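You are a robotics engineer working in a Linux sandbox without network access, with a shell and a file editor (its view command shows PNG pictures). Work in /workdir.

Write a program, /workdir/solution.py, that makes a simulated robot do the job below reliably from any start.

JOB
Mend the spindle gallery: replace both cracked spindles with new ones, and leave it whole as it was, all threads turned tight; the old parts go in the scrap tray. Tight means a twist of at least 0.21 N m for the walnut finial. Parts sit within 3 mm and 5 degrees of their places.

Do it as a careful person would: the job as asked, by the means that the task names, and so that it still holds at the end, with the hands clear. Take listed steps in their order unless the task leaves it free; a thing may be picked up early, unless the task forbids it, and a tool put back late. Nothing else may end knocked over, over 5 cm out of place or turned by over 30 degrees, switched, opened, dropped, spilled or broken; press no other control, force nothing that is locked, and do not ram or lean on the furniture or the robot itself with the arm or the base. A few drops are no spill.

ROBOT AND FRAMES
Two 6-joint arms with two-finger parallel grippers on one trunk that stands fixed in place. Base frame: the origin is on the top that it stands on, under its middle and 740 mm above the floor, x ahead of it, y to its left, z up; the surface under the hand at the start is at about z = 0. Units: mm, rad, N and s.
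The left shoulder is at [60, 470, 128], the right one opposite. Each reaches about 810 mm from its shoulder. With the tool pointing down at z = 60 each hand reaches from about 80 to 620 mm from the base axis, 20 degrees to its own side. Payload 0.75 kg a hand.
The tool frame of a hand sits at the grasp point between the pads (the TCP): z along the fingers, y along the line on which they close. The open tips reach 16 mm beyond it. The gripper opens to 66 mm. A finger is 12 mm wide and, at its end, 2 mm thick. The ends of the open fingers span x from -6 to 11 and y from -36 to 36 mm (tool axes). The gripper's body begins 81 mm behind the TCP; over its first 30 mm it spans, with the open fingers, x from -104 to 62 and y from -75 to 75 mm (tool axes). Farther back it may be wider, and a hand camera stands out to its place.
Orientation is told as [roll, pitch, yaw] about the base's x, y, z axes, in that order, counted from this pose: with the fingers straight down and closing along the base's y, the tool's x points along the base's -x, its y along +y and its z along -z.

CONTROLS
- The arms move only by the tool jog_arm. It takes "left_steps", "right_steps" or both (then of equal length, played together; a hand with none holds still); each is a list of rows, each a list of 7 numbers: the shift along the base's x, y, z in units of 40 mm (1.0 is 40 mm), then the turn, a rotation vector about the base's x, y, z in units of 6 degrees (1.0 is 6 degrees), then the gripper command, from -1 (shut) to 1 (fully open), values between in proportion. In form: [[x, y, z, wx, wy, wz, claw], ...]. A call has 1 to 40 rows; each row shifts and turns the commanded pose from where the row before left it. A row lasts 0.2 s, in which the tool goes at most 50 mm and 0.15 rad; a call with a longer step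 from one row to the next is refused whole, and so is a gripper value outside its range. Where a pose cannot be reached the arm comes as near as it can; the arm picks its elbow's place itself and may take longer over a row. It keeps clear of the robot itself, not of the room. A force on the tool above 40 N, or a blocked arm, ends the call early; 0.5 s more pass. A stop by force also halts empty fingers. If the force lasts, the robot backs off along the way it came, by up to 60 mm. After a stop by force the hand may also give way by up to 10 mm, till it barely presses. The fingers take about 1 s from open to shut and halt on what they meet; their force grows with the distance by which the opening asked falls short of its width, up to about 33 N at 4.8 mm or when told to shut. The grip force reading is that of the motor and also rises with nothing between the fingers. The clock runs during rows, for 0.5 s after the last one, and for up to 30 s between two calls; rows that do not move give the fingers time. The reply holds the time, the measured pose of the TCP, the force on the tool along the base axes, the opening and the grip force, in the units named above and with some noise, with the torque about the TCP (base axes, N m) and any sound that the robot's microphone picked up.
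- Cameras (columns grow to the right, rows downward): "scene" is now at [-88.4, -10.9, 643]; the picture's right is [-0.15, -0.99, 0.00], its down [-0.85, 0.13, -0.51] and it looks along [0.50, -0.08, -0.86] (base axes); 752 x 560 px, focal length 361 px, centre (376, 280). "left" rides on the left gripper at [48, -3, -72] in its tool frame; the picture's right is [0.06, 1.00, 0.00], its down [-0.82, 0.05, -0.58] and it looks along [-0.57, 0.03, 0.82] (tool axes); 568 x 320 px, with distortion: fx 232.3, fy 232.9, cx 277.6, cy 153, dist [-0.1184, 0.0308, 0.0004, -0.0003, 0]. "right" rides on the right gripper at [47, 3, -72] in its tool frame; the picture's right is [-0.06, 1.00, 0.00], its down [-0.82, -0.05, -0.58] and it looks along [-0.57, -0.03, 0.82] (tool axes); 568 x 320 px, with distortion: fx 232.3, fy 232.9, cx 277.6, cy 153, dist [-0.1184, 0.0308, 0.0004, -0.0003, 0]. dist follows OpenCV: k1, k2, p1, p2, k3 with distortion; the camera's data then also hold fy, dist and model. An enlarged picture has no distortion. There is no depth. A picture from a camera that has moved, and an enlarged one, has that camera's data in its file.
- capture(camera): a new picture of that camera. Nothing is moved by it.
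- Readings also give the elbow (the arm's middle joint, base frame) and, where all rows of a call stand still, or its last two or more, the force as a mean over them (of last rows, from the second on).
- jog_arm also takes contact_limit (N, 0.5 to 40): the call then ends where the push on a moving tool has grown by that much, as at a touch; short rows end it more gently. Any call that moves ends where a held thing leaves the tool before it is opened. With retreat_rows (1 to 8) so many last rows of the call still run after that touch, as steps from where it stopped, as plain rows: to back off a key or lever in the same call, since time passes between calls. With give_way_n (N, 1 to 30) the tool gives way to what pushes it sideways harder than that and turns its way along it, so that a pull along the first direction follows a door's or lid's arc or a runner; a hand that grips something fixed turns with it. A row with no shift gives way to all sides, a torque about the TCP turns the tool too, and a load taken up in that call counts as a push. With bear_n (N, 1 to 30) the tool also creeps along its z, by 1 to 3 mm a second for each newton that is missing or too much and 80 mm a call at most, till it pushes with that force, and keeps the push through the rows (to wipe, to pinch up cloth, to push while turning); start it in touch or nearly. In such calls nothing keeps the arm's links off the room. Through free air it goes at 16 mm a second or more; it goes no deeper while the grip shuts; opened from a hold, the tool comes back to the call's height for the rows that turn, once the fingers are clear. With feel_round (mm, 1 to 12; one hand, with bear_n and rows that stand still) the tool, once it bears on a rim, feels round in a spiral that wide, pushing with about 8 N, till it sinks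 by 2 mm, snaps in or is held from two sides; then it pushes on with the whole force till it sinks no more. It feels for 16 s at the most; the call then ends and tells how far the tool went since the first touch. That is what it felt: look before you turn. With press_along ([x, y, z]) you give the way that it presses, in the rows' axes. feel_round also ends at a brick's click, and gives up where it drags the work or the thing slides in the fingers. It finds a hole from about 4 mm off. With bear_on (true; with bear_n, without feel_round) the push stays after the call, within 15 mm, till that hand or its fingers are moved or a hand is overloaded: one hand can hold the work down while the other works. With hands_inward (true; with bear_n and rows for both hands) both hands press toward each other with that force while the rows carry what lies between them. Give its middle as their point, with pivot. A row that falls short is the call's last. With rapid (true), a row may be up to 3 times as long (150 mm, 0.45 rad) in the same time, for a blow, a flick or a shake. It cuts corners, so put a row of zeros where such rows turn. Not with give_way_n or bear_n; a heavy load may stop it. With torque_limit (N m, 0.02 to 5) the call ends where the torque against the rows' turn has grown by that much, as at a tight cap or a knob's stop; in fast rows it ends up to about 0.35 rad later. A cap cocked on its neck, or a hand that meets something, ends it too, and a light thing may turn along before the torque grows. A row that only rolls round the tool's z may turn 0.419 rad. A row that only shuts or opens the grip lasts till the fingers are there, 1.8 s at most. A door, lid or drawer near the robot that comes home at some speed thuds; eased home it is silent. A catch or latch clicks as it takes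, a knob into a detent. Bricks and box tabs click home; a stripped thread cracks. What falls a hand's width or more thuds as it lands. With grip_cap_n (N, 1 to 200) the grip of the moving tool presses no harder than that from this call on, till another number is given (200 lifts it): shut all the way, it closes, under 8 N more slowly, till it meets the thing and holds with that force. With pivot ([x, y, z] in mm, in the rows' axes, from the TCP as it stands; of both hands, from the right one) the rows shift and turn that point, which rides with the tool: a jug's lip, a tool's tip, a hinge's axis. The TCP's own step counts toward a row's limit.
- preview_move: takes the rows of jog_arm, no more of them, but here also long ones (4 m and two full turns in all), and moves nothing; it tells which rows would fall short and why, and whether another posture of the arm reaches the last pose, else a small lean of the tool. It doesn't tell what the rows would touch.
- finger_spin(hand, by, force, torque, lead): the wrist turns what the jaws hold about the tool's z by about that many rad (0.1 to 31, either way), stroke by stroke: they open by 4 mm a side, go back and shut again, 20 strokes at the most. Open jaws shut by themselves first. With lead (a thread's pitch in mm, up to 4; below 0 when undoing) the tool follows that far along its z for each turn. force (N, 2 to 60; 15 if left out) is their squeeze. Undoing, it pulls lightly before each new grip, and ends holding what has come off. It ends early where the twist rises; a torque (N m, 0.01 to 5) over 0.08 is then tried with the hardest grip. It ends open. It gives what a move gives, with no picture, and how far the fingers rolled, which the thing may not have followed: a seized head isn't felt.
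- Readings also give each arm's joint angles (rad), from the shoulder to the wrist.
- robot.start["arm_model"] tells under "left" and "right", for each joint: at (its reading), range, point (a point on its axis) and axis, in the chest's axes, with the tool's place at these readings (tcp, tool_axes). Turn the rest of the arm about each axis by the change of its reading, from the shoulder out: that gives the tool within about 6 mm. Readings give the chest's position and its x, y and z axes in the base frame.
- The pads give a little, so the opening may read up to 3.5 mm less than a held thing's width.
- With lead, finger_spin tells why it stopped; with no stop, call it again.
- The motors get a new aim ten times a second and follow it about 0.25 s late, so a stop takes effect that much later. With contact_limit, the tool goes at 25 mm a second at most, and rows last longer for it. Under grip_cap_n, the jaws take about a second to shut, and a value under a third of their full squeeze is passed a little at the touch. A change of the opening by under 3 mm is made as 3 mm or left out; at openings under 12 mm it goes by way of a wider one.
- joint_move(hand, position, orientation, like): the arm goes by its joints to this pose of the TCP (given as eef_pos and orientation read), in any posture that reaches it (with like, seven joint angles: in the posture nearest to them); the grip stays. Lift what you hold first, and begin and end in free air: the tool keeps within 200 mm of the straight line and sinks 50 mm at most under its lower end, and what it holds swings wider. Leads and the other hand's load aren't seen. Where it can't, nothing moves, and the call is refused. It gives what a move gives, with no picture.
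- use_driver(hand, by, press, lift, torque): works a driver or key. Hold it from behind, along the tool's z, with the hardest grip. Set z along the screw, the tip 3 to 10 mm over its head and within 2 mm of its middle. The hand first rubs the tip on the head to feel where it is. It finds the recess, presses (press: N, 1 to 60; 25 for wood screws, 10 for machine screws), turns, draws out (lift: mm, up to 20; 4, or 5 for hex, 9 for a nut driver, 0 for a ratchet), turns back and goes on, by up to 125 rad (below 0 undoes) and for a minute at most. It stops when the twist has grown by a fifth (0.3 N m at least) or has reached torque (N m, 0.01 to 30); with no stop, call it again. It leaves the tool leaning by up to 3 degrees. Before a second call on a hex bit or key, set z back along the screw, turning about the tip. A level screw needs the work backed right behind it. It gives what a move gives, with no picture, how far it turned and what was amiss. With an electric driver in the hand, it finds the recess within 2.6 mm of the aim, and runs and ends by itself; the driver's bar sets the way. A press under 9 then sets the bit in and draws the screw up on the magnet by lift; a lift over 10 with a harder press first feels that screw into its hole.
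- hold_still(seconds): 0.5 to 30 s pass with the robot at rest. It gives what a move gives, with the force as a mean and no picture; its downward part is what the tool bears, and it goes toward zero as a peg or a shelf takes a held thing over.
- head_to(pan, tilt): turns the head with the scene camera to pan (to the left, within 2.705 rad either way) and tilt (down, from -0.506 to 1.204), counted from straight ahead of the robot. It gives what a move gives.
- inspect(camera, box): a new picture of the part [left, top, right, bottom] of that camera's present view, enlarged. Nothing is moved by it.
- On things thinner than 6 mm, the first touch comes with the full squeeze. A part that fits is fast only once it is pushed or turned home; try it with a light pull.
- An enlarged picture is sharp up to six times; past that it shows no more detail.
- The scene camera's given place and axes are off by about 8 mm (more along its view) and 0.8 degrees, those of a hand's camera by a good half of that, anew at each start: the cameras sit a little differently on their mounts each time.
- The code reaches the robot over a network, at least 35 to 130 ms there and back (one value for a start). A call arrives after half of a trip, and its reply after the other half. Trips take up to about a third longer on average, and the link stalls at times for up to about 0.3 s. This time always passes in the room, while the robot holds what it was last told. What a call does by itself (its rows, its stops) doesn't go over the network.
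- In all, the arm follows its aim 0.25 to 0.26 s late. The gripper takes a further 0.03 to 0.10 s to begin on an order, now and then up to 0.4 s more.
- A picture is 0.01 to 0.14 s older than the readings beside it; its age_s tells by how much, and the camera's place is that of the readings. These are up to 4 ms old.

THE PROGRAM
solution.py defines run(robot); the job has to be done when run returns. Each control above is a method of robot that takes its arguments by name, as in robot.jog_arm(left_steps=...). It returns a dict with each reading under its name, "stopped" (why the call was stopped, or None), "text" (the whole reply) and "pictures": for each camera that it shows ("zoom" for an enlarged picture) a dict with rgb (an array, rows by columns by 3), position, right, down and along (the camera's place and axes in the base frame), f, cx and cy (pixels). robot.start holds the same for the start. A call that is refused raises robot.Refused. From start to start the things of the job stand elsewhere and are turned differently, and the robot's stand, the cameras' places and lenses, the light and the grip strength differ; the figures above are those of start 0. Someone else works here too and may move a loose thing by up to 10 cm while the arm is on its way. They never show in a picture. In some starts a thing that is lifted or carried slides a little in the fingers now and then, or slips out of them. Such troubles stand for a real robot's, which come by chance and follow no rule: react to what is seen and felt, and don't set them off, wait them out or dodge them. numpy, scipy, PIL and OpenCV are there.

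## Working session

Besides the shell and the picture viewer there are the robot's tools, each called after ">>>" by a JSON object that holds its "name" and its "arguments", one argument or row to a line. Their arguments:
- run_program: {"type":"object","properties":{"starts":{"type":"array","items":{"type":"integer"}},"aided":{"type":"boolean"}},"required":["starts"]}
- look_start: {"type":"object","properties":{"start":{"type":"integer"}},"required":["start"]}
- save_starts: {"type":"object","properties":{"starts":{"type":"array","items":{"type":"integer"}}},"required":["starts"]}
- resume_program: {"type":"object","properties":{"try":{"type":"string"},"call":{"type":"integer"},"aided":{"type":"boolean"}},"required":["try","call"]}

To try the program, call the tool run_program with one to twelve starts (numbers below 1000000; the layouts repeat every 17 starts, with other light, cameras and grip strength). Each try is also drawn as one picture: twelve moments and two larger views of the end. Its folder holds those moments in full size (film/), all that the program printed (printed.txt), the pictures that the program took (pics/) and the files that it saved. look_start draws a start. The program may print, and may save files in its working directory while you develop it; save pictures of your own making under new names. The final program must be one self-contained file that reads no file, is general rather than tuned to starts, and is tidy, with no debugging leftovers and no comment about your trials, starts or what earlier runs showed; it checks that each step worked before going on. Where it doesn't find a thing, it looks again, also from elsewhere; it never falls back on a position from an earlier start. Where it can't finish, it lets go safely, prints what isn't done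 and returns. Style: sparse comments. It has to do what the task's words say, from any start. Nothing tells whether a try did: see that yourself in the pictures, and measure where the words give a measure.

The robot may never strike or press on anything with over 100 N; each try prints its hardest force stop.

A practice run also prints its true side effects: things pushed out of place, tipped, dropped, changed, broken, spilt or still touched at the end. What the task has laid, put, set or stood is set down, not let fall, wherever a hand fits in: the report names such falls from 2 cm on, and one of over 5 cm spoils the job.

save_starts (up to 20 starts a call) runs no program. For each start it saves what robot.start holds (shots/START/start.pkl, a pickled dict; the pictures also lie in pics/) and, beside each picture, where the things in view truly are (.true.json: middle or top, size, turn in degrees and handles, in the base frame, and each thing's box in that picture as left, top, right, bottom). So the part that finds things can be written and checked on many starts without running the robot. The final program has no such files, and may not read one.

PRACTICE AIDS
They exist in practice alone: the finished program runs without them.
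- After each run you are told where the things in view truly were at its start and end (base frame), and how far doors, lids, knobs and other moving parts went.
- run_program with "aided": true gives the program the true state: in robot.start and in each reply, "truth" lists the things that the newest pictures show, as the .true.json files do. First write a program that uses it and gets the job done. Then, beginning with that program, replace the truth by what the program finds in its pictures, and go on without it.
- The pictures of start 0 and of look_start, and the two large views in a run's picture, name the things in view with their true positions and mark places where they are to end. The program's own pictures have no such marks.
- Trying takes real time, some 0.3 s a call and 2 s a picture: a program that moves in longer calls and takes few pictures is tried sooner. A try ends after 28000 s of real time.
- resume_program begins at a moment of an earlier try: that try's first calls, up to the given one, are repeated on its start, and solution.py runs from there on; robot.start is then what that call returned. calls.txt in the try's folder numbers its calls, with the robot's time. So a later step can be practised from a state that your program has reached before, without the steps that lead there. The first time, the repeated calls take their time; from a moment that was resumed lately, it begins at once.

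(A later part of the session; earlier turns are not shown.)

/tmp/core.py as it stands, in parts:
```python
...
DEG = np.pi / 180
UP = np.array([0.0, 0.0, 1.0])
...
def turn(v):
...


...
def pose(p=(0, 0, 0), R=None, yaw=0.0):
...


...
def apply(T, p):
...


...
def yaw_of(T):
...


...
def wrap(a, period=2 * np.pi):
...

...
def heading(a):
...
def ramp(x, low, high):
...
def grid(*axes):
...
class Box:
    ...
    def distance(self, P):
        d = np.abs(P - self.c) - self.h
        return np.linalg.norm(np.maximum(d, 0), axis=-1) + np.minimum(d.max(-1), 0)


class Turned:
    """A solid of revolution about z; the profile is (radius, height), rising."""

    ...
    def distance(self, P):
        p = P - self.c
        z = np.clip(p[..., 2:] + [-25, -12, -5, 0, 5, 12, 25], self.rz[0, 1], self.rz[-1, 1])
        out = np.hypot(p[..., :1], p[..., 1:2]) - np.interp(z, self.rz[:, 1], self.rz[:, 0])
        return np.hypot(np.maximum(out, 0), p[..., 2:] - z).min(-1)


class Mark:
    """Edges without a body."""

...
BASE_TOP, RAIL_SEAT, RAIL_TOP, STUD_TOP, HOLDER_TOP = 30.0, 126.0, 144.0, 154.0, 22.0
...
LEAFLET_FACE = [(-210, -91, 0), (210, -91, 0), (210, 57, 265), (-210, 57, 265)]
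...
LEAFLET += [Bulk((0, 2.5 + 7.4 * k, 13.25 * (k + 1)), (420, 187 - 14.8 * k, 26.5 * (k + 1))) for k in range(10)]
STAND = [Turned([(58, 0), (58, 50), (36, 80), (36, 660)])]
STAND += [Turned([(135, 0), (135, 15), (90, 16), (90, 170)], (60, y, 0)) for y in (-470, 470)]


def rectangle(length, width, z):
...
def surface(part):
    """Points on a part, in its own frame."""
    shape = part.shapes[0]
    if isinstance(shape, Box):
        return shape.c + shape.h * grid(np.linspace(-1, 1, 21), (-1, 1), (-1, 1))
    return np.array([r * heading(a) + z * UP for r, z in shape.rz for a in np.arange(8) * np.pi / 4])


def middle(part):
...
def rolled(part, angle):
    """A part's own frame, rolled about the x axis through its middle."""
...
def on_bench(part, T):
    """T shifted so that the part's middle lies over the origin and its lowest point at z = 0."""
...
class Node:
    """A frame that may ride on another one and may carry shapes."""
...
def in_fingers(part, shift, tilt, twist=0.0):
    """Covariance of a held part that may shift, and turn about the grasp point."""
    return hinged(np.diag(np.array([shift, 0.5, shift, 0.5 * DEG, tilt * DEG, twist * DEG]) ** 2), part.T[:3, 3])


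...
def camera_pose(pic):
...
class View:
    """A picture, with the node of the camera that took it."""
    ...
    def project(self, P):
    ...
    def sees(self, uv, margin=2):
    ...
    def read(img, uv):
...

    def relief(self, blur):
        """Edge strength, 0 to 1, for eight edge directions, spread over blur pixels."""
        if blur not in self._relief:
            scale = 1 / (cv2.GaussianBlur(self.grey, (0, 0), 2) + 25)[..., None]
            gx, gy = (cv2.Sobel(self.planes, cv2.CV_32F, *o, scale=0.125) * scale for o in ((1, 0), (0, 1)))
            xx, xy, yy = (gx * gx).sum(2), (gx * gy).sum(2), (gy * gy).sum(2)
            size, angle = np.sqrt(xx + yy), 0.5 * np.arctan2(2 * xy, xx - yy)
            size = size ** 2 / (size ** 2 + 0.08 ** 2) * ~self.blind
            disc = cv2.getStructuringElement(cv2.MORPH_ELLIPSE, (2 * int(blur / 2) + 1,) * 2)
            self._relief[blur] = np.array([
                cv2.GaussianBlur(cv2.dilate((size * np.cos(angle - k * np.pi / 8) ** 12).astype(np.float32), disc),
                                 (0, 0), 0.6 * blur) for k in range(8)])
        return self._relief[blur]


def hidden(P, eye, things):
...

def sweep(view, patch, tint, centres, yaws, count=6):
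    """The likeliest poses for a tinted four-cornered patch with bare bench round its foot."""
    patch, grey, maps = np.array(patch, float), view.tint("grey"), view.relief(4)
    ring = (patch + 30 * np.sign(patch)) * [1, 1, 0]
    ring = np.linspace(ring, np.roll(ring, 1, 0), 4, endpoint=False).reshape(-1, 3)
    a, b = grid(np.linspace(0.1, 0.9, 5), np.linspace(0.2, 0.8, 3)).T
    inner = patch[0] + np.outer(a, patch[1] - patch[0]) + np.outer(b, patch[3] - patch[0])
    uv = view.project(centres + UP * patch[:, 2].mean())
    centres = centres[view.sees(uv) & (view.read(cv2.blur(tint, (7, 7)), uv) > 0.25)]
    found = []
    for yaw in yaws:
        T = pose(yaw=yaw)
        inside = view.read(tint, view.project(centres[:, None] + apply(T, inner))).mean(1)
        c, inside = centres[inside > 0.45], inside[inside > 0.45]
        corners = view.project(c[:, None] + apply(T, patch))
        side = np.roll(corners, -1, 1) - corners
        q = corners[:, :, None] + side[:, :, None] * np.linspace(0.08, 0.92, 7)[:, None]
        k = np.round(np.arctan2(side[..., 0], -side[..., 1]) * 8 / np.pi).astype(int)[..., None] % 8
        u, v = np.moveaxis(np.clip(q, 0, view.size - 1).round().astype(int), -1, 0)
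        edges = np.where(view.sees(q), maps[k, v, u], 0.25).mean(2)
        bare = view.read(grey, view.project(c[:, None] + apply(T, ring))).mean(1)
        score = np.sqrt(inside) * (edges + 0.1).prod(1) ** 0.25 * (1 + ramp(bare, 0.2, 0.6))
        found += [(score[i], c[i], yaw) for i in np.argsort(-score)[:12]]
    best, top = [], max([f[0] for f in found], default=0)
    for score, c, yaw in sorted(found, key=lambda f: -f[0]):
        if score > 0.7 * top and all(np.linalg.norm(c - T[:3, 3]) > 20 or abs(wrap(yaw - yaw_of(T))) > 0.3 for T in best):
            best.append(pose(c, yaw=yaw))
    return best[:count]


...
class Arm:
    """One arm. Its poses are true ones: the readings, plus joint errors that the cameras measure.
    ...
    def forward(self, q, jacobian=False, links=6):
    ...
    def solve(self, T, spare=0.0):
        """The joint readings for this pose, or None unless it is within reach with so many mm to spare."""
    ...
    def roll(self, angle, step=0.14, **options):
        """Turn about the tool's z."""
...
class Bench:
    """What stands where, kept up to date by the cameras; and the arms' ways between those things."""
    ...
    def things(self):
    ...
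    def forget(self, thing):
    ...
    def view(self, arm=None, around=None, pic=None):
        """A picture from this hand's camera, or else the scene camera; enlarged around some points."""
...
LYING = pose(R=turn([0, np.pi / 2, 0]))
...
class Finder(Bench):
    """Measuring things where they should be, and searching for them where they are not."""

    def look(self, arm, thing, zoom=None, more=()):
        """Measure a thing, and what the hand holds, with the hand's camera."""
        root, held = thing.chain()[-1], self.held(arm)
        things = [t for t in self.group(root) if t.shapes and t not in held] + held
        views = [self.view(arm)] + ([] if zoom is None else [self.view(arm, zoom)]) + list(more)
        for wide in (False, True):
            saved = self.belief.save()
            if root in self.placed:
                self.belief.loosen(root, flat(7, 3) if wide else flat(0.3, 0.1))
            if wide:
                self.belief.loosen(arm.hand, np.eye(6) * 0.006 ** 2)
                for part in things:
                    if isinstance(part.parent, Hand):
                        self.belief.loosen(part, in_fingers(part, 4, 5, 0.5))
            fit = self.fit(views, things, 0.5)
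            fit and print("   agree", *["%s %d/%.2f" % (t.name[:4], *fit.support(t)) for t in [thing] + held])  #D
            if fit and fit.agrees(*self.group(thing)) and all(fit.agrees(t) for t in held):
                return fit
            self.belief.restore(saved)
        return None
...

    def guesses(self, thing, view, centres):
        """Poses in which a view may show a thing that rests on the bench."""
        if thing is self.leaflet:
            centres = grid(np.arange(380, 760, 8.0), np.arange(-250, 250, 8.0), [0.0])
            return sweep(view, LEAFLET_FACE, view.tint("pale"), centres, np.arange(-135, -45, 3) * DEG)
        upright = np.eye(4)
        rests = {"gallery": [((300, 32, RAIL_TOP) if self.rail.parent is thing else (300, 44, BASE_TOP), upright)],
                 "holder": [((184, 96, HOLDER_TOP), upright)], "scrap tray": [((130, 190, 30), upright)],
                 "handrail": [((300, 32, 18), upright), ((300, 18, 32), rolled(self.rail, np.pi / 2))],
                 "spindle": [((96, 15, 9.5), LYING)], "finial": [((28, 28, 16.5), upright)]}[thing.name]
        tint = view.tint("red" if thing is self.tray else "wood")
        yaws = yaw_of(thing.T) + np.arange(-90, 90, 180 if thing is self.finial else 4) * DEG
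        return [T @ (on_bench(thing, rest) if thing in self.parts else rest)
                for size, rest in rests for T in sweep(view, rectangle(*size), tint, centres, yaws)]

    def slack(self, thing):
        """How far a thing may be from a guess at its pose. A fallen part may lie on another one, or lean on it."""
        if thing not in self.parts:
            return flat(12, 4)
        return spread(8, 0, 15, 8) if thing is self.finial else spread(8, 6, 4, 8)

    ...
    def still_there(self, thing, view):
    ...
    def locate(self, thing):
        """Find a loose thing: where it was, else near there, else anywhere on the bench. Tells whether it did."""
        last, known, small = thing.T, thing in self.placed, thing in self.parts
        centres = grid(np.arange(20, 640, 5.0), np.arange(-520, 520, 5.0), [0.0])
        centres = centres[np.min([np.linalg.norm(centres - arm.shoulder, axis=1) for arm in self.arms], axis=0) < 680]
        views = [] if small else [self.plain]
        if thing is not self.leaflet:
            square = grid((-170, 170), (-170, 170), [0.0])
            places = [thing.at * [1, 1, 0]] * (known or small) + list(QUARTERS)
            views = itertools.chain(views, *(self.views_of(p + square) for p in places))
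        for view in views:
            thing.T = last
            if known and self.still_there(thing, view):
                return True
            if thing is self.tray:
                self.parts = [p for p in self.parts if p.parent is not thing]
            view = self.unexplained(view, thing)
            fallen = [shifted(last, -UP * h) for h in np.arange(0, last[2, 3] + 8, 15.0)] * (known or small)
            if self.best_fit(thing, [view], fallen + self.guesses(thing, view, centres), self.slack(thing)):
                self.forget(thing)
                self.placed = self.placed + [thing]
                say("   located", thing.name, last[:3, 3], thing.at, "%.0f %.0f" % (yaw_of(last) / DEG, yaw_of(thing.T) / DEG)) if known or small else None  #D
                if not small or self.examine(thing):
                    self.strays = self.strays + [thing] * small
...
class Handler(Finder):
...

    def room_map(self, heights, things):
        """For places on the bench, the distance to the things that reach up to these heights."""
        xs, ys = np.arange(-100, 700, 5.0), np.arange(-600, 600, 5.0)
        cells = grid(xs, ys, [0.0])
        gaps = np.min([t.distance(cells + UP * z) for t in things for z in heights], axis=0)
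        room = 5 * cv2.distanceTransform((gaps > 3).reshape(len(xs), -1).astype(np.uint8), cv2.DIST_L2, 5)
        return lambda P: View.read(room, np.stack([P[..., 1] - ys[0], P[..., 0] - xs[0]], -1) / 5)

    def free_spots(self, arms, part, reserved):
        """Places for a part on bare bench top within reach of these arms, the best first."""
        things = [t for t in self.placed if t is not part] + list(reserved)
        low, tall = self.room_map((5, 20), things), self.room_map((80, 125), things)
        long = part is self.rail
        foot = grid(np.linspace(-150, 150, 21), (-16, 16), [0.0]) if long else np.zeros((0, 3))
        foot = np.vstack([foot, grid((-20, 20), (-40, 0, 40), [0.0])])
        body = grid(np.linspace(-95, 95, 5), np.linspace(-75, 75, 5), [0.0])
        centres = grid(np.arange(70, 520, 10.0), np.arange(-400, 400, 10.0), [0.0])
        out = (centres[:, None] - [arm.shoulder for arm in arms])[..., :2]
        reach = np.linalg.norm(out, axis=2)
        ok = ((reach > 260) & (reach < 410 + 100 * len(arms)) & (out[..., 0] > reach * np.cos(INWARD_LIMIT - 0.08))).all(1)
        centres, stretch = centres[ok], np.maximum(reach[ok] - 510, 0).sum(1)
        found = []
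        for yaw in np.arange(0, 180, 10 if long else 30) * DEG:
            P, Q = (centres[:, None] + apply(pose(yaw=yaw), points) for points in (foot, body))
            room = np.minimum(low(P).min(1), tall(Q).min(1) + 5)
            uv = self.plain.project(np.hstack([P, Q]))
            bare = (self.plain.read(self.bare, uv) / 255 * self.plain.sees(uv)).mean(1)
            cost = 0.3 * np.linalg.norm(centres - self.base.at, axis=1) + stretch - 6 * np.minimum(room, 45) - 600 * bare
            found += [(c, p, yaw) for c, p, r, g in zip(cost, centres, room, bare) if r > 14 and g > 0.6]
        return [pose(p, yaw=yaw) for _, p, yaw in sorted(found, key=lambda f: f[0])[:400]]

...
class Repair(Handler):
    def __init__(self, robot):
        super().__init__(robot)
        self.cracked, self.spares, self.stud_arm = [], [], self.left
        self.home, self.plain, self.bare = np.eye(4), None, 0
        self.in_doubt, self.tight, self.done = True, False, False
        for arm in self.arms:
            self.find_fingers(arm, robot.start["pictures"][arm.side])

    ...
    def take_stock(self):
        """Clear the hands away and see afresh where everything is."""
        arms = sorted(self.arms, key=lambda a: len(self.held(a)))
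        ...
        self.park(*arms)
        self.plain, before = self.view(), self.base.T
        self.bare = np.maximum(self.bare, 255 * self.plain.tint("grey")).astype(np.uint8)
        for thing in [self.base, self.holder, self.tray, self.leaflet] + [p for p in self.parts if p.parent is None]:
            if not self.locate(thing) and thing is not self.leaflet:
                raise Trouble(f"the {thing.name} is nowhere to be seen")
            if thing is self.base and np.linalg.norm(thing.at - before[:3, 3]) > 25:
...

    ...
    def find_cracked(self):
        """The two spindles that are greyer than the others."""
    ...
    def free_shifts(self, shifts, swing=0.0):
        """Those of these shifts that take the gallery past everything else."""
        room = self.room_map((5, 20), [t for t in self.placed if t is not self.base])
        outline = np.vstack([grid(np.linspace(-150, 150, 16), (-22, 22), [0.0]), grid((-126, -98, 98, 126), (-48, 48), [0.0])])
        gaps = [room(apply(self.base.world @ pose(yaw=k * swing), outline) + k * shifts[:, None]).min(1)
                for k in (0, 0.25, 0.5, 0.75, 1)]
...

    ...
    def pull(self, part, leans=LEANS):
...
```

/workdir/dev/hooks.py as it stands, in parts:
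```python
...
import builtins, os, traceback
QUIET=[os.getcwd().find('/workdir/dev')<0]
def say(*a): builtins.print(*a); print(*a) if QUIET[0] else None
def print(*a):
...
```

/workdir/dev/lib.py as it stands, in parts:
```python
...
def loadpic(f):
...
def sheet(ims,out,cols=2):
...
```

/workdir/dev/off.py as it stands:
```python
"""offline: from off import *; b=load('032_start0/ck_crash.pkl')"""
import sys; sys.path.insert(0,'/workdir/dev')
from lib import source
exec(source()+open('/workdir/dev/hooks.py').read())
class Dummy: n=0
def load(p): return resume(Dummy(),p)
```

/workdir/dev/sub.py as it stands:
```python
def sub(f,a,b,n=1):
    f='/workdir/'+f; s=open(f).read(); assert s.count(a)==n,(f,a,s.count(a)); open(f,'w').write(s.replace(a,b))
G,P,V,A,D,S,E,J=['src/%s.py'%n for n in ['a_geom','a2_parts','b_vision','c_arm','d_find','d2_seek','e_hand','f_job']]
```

View /tmp/a.png

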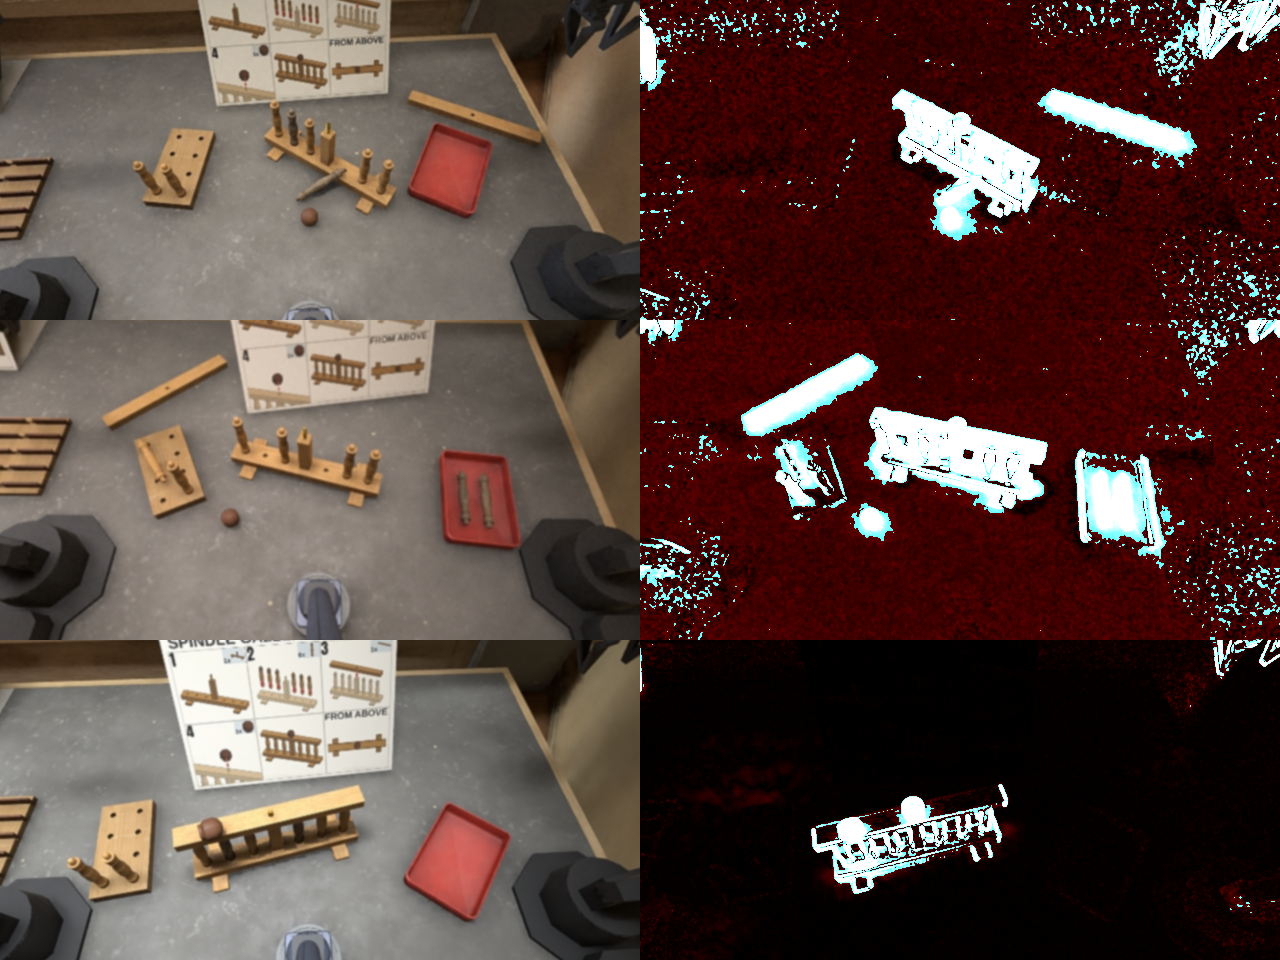

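```bash
cd /workdir/dev && python3 - <<'E'
from sub import *
sub(G,'''        return np.linalg.norm(np.maximum(d, 0), axis=-1) + np.minimum(d.max(-1), 0)
''','''        return np.linalg.norm(np.maximum(d, 0), axis=-1) + np.minimum(d.max(-1), 0)

    def points(self):
        return self.c + self.h * grid(np.linspace(-1, 1, 21), (-1, 1), (-1, 1))
''')
sub(G,'''        return np.hypot(np.maximum(out, 0), p[..., 2:] - z).min(-1)
''','''        return np.hypot(np.maximum(out, 0), p[..., 2:] - z).min(-1)

    def points(self):
        return self.c + [r * heading(a) + z * UP for r, z in self.rz for a in np.arange(8) * np.pi / 4]
''')
sub(P,'''    shape = part.shapes[0]
    if isinstance(shape, Box):
        return shape.c + shape.h * grid(np.linspace(-1, 1, 21), (-1, 1), (-1, 1))
    return np.array([r * heading(a) + z * UP for r, z in shape.rz for a in np.arange(8) * np.pi / 4])
''','''    return part.shapes[0].points()
''')
sub(P,'''STAND = [Turned([(58, 0), (58, 50), (36, 80), (36, 660)])]
STAND += [Turned([(135, 0), (135, 15), (90, 16), (90, 170)], (60, y, 0)) for y in (-470, 470)]
''','''STAND = [Turned([(58, 0), (58, 50), (36, 80)]), Turned([(36, 0), (36, 660)])]
STAND += [Turned([(r, 0), (r, top)], (60, y, 0)) for y in (-470, 470) for r, top in ((135, 15), (90, 170))]
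''')
sub(V,'''np.array([shift, 0.5, shift, 0.5 * DEG, tilt * DEG, twist * DEG]) ** 2), part.T[:3, 3])''',
'''np.r_[shift, 0.5, shift, np.array([0.3 + 0.2 * tilt, tilt, twist]) * DEG] ** 2), part.T[:3, 3])''')
sub(V,'''    def relief(self, blur):''','''    def changed(self, earlier):
        """Which pixels differ from those of an earlier view from the same place, whatever the exposure."""
        d = cv2.GaussianBlur(np.log((self.smooth + 10) / (earlier.smooth + 10)), (0, 0), 1.0)
        d = np.abs(d - np.median(d[self.grey > 50], 0)).max(2)
        return cv2.dilate(((d > 0.1) | earlier.blind).astype(np.float32), np.ones((3, 3)))

    def relief(self, blur):''')
s=open('/workdir/'+V).read()
i=s.index('def sweep(')
s=s[:i]+'''def sweep(view, patch, tint, places, count=6):
    """The likeliest poses for a tinted four-cornered patch. Each place is a yaw, with centres and their slopes."""
    patch, grey, maps = np.array(patch, float), view.tint("grey"), view.relief(4)
    ring = (patch + 30 * np.sign(patch)) * [1, 1, 0]
    ring = np.linspace(ring, np.roll(ring, 1, 0), 4, endpoint=False).reshape(-1, 3)
    a, b = grid(np.linspace(0.1, 0.9, 5), np.linspace(0.2, 0.8, 3)).T
    inner = patch[0] + np.outer(a, patch[1] - patch[0]) + np.outer(b, patch[3] - patch[0])
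    broad, found = cv2.blur(tint, (7, 7)), []

    def pixels(P):
        return view.project(c[:, None] + apply(pose(yaw=yaw), P) + slope[:, None, None] * P[:, :1] * UP)

    for yaw, c, slope in places:
        uv = view.project(c + UP * patch[:, 2].mean())
        keep = view.sees(uv) & (view.read(broad, uv) > 0.25)
        c, slope = c[keep], slope[keep]
        inside = view.read(tint, pixels(inner)).mean(1)
        c, slope, inside = c[inside > 0.45], slope[inside > 0.45], inside[inside > 0.45]
        corners = pixels(patch)
        side = np.roll(corners, -1, 1) - corners
        q = corners[:, :, None] + side[:, :, None] * np.linspace(0.08, 0.92, 7)[:, None]
        k = np.round(np.arctan2(side[..., 0], -side[..., 1]) * 8 / np.pi).astype(int)[..., None] % 8
        u, v = np.moveaxis(np.clip(q, 0, view.size - 1).round().astype(int), -1, 0)
        edges = np.where(view.sees(q), maps[k, v, u], 0.25).mean(2)
        bare = view.read(grey, pixels(ring)).mean(1) + c[:, 2] / 30
        score = np.sqrt(inside) * (edges + 0.1).prod(1) ** 0.25 * (1 + ramp(bare, 0.2, 0.6))
        found += [(score[i], c[i], yaw, slope[i]) for i in np.argsort(-score)[:12]]
    best, top = [], max([f[0] for f in found], default=0)
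    for score, c, yaw, slope in sorted(found, key=lambda f: -f[0]):
        if score > 0.7 * top and all(np.linalg.norm(c - T[:3, 3]) > 20 or abs(wrap(yaw - yaw_of(T))) > 0.3 for T in best):
            best.append(pose(c, turn(UP * yaw) @ turn([0, -np.arctan(slope), 0])))
    return best[:count]


# ---------------------------------------------------------------- maps of the bench top

CELL, CORNER = 4.0, np.array([-100.0, -600.0])


def height_map(things):
    heights = np.zeros((300, 200), np.float32)
    bodies = [apply(t.world, shape.points()) for t in things for shape in t.shapes if not isinstance(shape, Mark)]
    for P in sorted(bodies, key=lambda P: P[:, 2].max()):
        cells = ((P[:, :2] - CORNER) / CELL).round().astype(np.int32)
        cv2.fillConvexPoly(heights, cv2.convexHull(cells), P[:, 2].max())
    return heights


def room_map(things, level):
    """The distance to the nearest thing that stands higher than this level."""
    return CELL * cv2.distanceTransform((height_map(things) < level).astype(np.uint8), cv2.DIST_L2, 5)


def on_map(values, P):
    return View.read(values, (P[..., :2] - CORNER) / CELL)


def resting(heights, centres, yaw, length):
    """Where, and at what slope, a rod comes to rest over each of these centres."""
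    along, slopes = np.linspace(-0.47, 0.47, 19) * length, np.array(sorted(np.arange(-6, 7) / 10, key=abs))
    ground = on_map(heights, centres[:, None] + np.outer(along, heading(yaw)))
    z = np.array([(ground - slope * along).max(1) for slope in slopes])
    return centres + np.outer(z.min(0), UP), slopes[z.argmin(0)]
'''
open('/workdir/'+V,'w').write(s)
s=open('/workdir/'+E).read()
i,j=s.index('    def room_map('),s.index('    def free_spots(')
open('/workdir/'+E,'w').write(s[:i]+s[j:])
sub(E,'self.room_map((5, 20), things), self.room_map((80, 125), things)','room_map(things, 3), room_map(things, 78)')
sub(E,'np.minimum(low(P).min(1), tall(Q).min(1) + 5)','np.minimum(on_map(low, P).min(1), on_map(tall, Q).min(1) + 5)')
sub(J,'room = self.room_map((5, 20), [t for t in self.placed if t is not self.base])','room = room_map([t for t in self.placed if t is not self.base], 3)')
sub(J,'gaps = [room(apply(','gaps = [on_map(room, apply(')
s=open('/workdir/'+S).read()
i,j=s.index('    def guesses('),s.index('    def slack(')
s=s[:i]+'''    def may_be_new(self, P):
        """Whether the scene camera sees a change at these points since the work began, or cannot tell."""
        uv = self.plain.project(P)
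        return (self.plain.read(self.news, uv) > 0.5) | ~self.plain.sees(uv) | hidden(P, self.eye.at, self.things()[1:])

    def guesses(self, thing, view, centres):
        """Poses in which a view may show a thing that stands on the bench, or a part that has fallen."""
        yaws = yaw_of(thing.T) + np.arange(-90, 90, 180 if thing is self.finial else 4) * DEG
        tint = view.tint({self.tray: "red", self.leaflet: "pale"}.get(thing, "wood"))
        if thing is self.leaflet:
            centres, yaws = grid(np.arange(380, 760, 8.0), np.arange(-250, 250, 8.0), [0.0]), np.arange(-135, -45, 3) * DEG
        if thing not in self.parts:
            top = (300, 32, RAIL_TOP) if self.rail.parent is thing else (300, 44, BASE_TOP)
            patch = {self.base: rectangle(*top), self.holder: rectangle(184, 96, HOLDER_TOP),
                     self.tray: rectangle(130, 190, 30), self.leaflet: LEAFLET_FACE}[thing]
            return sweep(view, patch, tint, [(yaw, centres, centres[:, 2]) for yaw in yaws])
        rests = {"handrail": [((300, 32, 18), pose()), ((300, 18, 32), rolled(self.rail, np.pi / 2))],
                 "spindle": [((96, 15, 9.5), LYING)], "finial": [((28, 28, 16.5), pose())]}[thing.name]
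        heights, places = height_map([t for t in self.things() if t is not thing]), []
        centres = centres[view.sees(view.project(centres), -100)]
        for yaw in yaws:
            c, slope = resting(heights, centres, yaw, rests[0][0][0] * (thing is not self.finial))
            keep = c[:, 2] < 150
            keep[keep] = self.may_be_new(c[keep] + 12 * UP)
            places.append((yaw, c[keep], slope[keep]))
        return [T @ on_bench(thing, rest) for size, rest in rests for T in sweep(view, rectangle(*size), tint, places, 8)]

'''+s[j:]
open('/workdir/'+S,'w').write(s)
sub(S,'''        centres = grid(np.arange(20, 640, 5.0), np.arange(-520, 520, 5.0), [0.0])''','''        centres = grid(np.arange(20, 640, 5.0), np.arange(-470, 470, 5.0), [0.0])''')
sub(S,'''            if known and self.still_there(thing, view):
                return True
''','''            if known and self.still_there(thing, view):
                return True
            self.forget(thing) if small else None
''')
sub(S,'''            self.forget(thing) if small else None
''','')
sub(J,'''        self.plain, before = self.view(), self.base.T
''','''        self.plain, before = self.view(), self.base.T
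        self.first = self.first or self.plain
        self.news = self.plain.changed(self.first)
''')
sub(J,'''        self.home, self.plain, self.bare = np.eye(4), None, 0
''','''        self.home = np.eye(4)
''')
sub(S,'''    """Measuring things where they should be, and searching for them where they are not."""
''','''    """Measuring things where they should be, and searching for them where they are not."""

    def __init__(self, robot):
        super().__init__(robot)
        self.first = self.plain = self.news = None
        self.bare = 0

    def overview(self):
        """A picture of the whole bench, with what has changed since the first one and what has been seen bare."""
        self.plain = self.view()
        self.first = self.first or self.plain
        self.news = self.plain.changed(self.first)
        self.bare = np.maximum(self.bare, 255 * self.plain.tint("grey")).astype(np.uint8)
''')
sub(J,'''        self.plain, before = self.view(), self.base.T
        self.first = self.first or self.plain
        self.news = self.plain.changed(self.first)
        self.bare = np.maximum(self.bare, 255 * self.plain.tint("grey")).astype(np.uint8)
''','''        self.overview()
        before = self.base.T
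''')
E
cat >> hooks.py <<'E'
_resume2=resume
def resume(robot,path):
    b=_resume2(robot,path); b.stand.shapes=list(STAND)
    if not hasattr(b,'first'): b.first=b.plain; b.news=None
    return b
E
cat > replay.py <<'E'
"""offline take_stock with recorded scene pictures: python3 replay.py RUN CK FIRSTPIC"""
import off
from off import *
from lib import loadpic, sheet
import glob
run,ck,first=sys.argv[1:4]; d='/workdir/runs/%s/pics/'%run
b=load(run+'/'+ck)
pics=sorted((f for f in glob.glob(d+'*.png') if int(os.path.basename(f).split('_')[0])>=int(first) and ('scene' in f or 'zoom' in f)),key=lambda f:int(os.path.basename(f).split('_')[0]))
class R:
    n=0; truth=None
    def capture(s,camera): return dict(pictures={'scene':loadpic(pics.pop(0))})
    def inspect(s,camera,box): return dict(pictures={'zoom':loadpic(pics.pop(0))})
b.robot=R()
def travel(self,arm,T): arm.q=arm.solve(T); arm.hand.T=arm.forward(arm.q+arm.error)
Bench.travel=travel; Bench.lift=lambda *a:None; Arm.press=Arm.grip=Arm.move=lambda *a,**k:None
os.makedirs('/tmp/rp',exist_ok=True); os.chdir('/tmp/rp'); os.system('rm -f /tmp/rp/*')
def ex(self,part): builtins.print('EXAMINE',apply(part.T,middle(part)),part.T[:3,2],'%.0fs'%(time.time()-t)); sys.exit()
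Finder.examine=ex
def hv(*a): builtins.print('NOT FOUND in first view'); sys.exit()
Finder.hover=hv
t=time.time(); b.take_stock()
E
ls ../runs/050_start2/ck*take_stock* ../runs/050_start4/ck*take_stock* | head -30 | xargs -n1 basename | tr '\n' ' '; python3 replay.py 050_start1 ck_149_take_stock.pkl 190 | tail -32
```

```text
ck_000_take_stock.pkl ck_123_take_stock.pkl ck_240_take_stock.pkl ck_356_take_stock.pkl ck_474_take_stock.pkl ck_592_take_stock.pkl ck_710_take_stock.pkl ck_818_take_stock.pkl ck_932_take_stock.pkl ck_000_take_stock.pkl ck_007_take_stock.pkl ck_098_take_stock.pkl ck_163_take_stock.pkl ck_219_take_stock.pkl ck_281_take_stock.pkl ck_341_take_stock.pkl ck_401_take_stock.pkl ck_461_take_stock.pkl LOST spindle [301.55 -83.75 109.41] [296.9  -77.12 216.68]
  fit 44 ['scene'] gallery 148/0.93 spindle 313/0.98 z 0.1
  fit 45 ['scene'] holder 112/1.00 spindle 122/0.98 z 0.1
  fit 46 ['scene'] scrap t 99/1.00 z 0.2
  fit 47 ['scene'] leaflet 238/1.00 z 0.3
  fit 48 ['scenez'] handrai 324/1.00 z 0.3
  fit 49 ['scenez'] finial 63/1.00 z 0.3
  fit 50 ['scenez'] spindle 29/0.20 z 4.5
  fit 51 ['scenez'] spindle 40/0.25 z 4.5
  fit 52 ['scenez'] spindle 45/0.31 z 3.9
  fit 53 ['scenez'] spindle 42/0.27 z 3.7
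  fit 54 ['scenez'] spindle 50/0.30 z 3.7
  fit 55 ['scenez'] spindle 28/0.19 z 3.7
  fit 56 ['scenez'] spindle 35/0.45 z 5.3
  fit 57 ['scenez'] spindle 55/0.47 z 4.5
  fit 58 ['scenez'] spindle 50/0.30 z 3.2
  fit 59 ['scenez'] spindle 58/0.31 z 3.8
  fit 60 ['scenez'] spindle 0/0.00 z 0.6
  fit 61 ['scenez'] spindle 13/0.11 z 1.3
  fit 62 ['scenez'] spindle 19/0.17 z 2.3
  fit 63 ['scenez'] spindle 70/0.38 z 1.1
  fit 64 ['scenez'] spindle 57/0.31 z 1.8
  fit 65 ['scenez'] spindle 14/0.11 z 2.9
NOT FOUND in first view
```

```bash
cd /workdir/dev && cat > show.py <<'E'
from lib import *
a=sys.argv[1:]; d=a[0]; fs=[f for n in a[1:] for f in sorted(glob.glob('%s/fit%03d_*.jpg'%(d,int(n))))]
ims=[np.array(Image.open(f)) for f in fs]; c=2 if len(ims)<=4 else 3
sheet([cv2.resize(i,None,fx=1500/c/i.shape[1],fy=1500/c/i.shape[1],interpolation=cv2.INTER_AREA) for i in ims],'/tmp/a.png',c)
E
python3 show.py /tmp/rp 58 59 60 61 63 64
```

```text
(no output)
```

View /tmp/a.png

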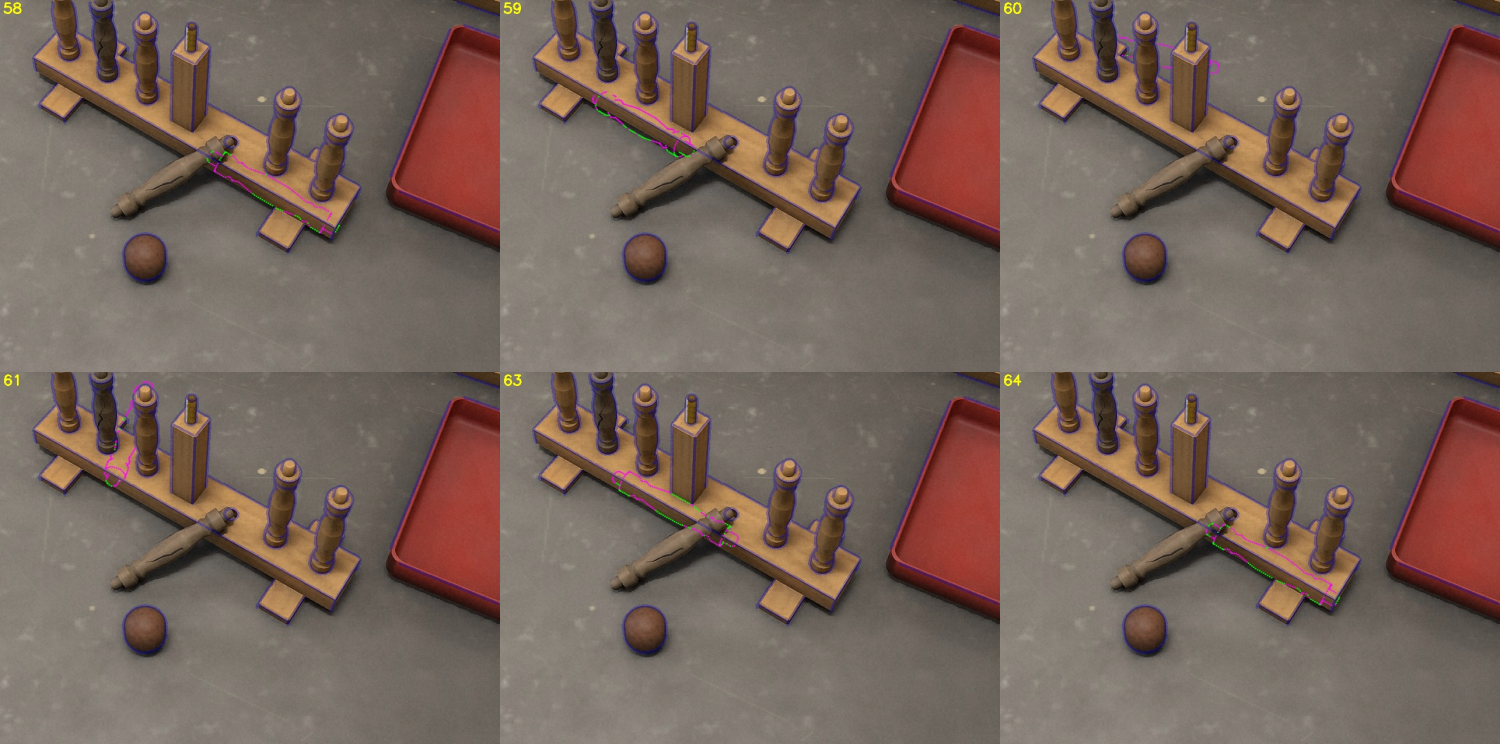

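```bash
cd /workdir/dev && cat > an23.py <<'E'
import off
from off import *
from lib import loadpic, sheet
import glob
def rel(view):
    uv = view.project(grid(np.arange(80, 480, 10.0), np.arange(-380, 380, 10.0), [0.0]))
    top = view.read(view.smooth, uv[view.sees(uv)]) + 4
    top = top[(np.ptp(top, axis=1) < 0.3 * top.max(1, initial=0)) & (top.min(1, initial=255) > 50)]
    return np.log((view.smooth + 4) / np.median(top, 0))
for d in sorted(glob.glob('../runs/04[289]_*')):
    cks=sorted(glob.glob(d+'/ck_*find_cracked.pkl'))
    if not cks: continue
    nx=sorted(glob.glob(d+'/ck_*pull.pkl'))
    if not nx: continue
    try: b=load(nx[0][8:])
    except Exception as e: continue
    v=b.plain; L=rel(v); out=[]
    for name,parts in (('cr',b.cracked),('oak',[s for s in b.spindles.values() if s not in b.cracked][:2])):
        P=np.vstack([apply(s.world,grid([0.],[0.],np.arange(35,75,4.))) for s in parts]); r,g,bl=np.median(v.read(L,v.project(P)),0); out.append('%s r%.2f r-b%.2f g-b%.2f r-2g+b%.2f'%(name,r,r-bl,g-bl,r-2*g+bl))
    r,g,bl=np.median(v.read(L,v.project(apply(b.base.world,grid((-6,0,6),(-6,0,6),[165.])))),0); out.append('fin r%.2f r-b%.2f g-b%.2f r-2g+b%.2f'%(r,r-bl,g-bl,r-2*g+bl))
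    builtins.print(d[8:],*out)
b=load('050_start1/ck_149_take_stock.pkl')
f=sorted(glob.glob('../runs/050_start1/pics/19*zoom.png')); builtins.print(f)
ims=[]
for g in f[2:3]+sorted(glob.glob('../runs/050_start1/pics/20*right.png'))[:1]+sorted(glob.glob('../runs/050_start1/pics/20*left.png'))[:1]:
    p=loadpic(g); v=View(p,Node('c',camera_pose(p))); L=rel(v)
    ims+=[v.rgb,np.clip(np.dstack([L[...,0]-L[...,2]]*3)*400,0,255).astype(np.uint8),(np.dstack([v.tint('wood')]*3)*255).astype(np.uint8)]
sheet(ims,'/tmp/a.png',3)
E
python3 an23.py
```

```text
042_start1003 cr r-0.59 r-b0.56 g-b0.31 r-2g+b-0.06 oak r-0.56 r-b0.87 g-b0.52 r-2g+b-0.16 fin r-0.39 r-b0.63 g-b0.26 r-2g+b0.12
042_start1004 cr r-1.08 r-b0.68 g-b0.41 r-2g+b-0.14 oak r-0.85 r-b0.75 g-b0.43 r-2g+b-0.11 fin r-0.19 r-b0.53 g-b0.19 r-2g+b0.14
042_start1005 cr r-1.20 r-b0.57 g-b0.29 r-2g+b-0.02 oak r-0.76 r-b0.67 g-b0.40 r-2g+b-0.13 fin r-0.01 r-b0.39 g-b0.13 r-2g+b0.14
042_start1006 cr r-0.83 r-b0.54 g-b0.34 r-2g+b-0.15 oak r-0.53 r-b0.53 g-b0.33 r-2g+b-0.12 fin r-0.04 r-b0.56 g-b0.21 r-2g+b0.13
042_start1007 cr r0.12 r-b0.12 g-b0.06 r-2g+b-0.01 oak r0.14 r-b0.21 g-b0.11 r-2g+b-0.02 fin r0.11 r-b0.42 g-b0.16 r-2g+b0.10
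042_start1012 cr r0.12 r-b0.64 g-b0.39 r-2g+b-0.14 oak r0.06 r-b0.62 g-b0.38 r-2g+b-0.13 fin r0.47 r-b0.57 g-b0.34 r-2g+b-0.11
042_start1014 cr r-0.32 r-b0.37 g-b0.17 r-2g+b0.02 oak r-0.32 r-b0.40 g-b0.21 r-2g+b-0.03 fin r-0.06 r-b0.69 g-b0.40 r-2g+b-0.11
042_start1015 cr r-0.44 r-b0.52 g-b0.29 r-2g+b-0.05 oak r0.01 r-b0.36 g-b0.25 r-2g+b-0.15 fin r-0.09 r-b0.58 g-b0.26 r-2g+b0.06
042_start1016 cr r0.56 r-b0.44 g-b0.28 r-2g+b-0.12 oak r0.24 r-b0.53 g-b0.28 r-2g+b-0.03 fin r0.06 r-b0.50 g-b0.22 r-2g+b0.06
048_start2001 cr r-0.97 r-b0.67 g-b0.35 r-2g+b-0.02 oak r-0.54 r-b0.79 g-b0.53 r-2g+b-0.26 fin r-0.07 r-b0.54 g-b0.21 r-2g+b0.12
048_start2002 cr r0.54 r-b0.45 g-b0.30 r-2g+b-0.15 oak r0.21 r-b0.51 g-b0.31 r-2g+b-0.10 fin r0.02 r-b0.46 g-b0.21 r-2g+b0.04
048_start2003 cr r-0.02 r-b0.29 g-b0.17 r-2g+b-0.05 oak r0.06 r-b0.23 g-b0.12 r-2g+b-0.02 fin r0.11 r-b0.08 g-b0.01 r-2g+b0.05
048_start2004 cr r-0.08 r-b0.36 g-b0.18 r-2g+b-0.01 oak r0.01 r-b0.34 g-b0.22 r-2g+b-0.10 fin r0.46 r-b0.48 g-b0.35 r-2g+b-0.22
048_start2005 cr r-0.78 r-b0.71 g-b0.52 r-2g+b-0.33 oak r-0.20 r-b1.03 g-b0.67 r-2g+b-0.32 fin r0.07 r-b0.43 g-b0.14 r-2g+b0.15
048_start2006 cr r-0.98 r-b0.91 g-b0.58 r-2g+b-0.24 oak r-0.52 r-b0.94 g-b0.58 r-2g+b-0.22 fin r-0.13 r-b0.56 g-b0.23 r-2g+b0.10
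048_start2007 cr r-1.11 r-b0.66 g-b0.38 r-2g+b-0.10 oak r-0.72 r-b0.91 g-b0.53 r-2g+b-0.14 fin r-0.13 r-b0.55 g-b0.23 r-2g+b0.09
048_start2008 cr r-0.90 r-b0.57 g-b0.31 r-2g+b-0.05 oak r-0.31 r-b0.32 g-b0.19 r-2g+b-0.05 fin r-0.07 r-b0.54 g-b0.21 r-2g+b0.11
048_start2009 cr r-1.03 r-b0.63 g-b0.40 r-2g+b-0.17 oak r-0.55 r-b0.85 g-b0.57 r-2g+b-0.29 fin r-0.08 r-b0.50 g-b0.19 r-2g+b0.13
048_start2010 cr r-0.88 r-b0.69 g-b0.43 r-2g+b-0.18 oak r-0.53 r-b1.03 g-b0.65 r-2g+b-0.28 fin r0.06 r-b0.47 g-b0.14 r-2g+b0.19
048_start2011 cr r-1.14 r-b0.59 g-b0.41 r-2g+b-0.23 oak r-0.73 r-b0.76 g-b0.48 r-2g+b-0.20 fin r-0.07 r-b0.53 g-b0.22 r-2g+b0.10
048_start2039 cr r-0.26 r-b0.28 g-b0.16 r-2g+b-0.04 oak r-0.20 r-b0.31 g-b0.22 r-2g+b-0.14 fin r-0.09 r-b0.45 g-b0.15 r-2g+b0.15
049_start2007 cr r-0.81 r-b0.78 g-b0.49 r-2g+b-0.19 oak r-0.39 r-b0.30 g-b0.17 r-2g+b-0.04 fin r-0.34 r-b0.60 g-b0.23 r-2g+b0.14
049_start2010 cr r-0.99 r-b0.74 g-b0.42 r-2g+b-0.11 oak r-0.66 r-b0.92 g-b0.59 r-2g+b-0.26 fin r0.05 r-b0.45 g-b0.15 r-2g+b0.15
049_start2012 cr r-0.94 r-b0.90 g-b0.59 r-2g+b-0.27 oak r-0.51 r-b0.97 g-b0.61 r-2g+b-0.25 fin r-0.08 r-b0.48 g-b0.18 r-2g+b0.13
049_start2039 cr r0.03 r-b0.24 g-b0.16 r-2g+b-0.08 oak r0.07 r-b0.24 g-b0.19 r-2g+b-0.14 fin r-0.14 r-b0.35 g-b0.17 r-2g+b0.02
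['../runs/050_start1/pics/191_zoom.png', '../runs/050_start1/pics/192_zoom.png', '../runs/050_start1/pics/193_zoom.png']
```

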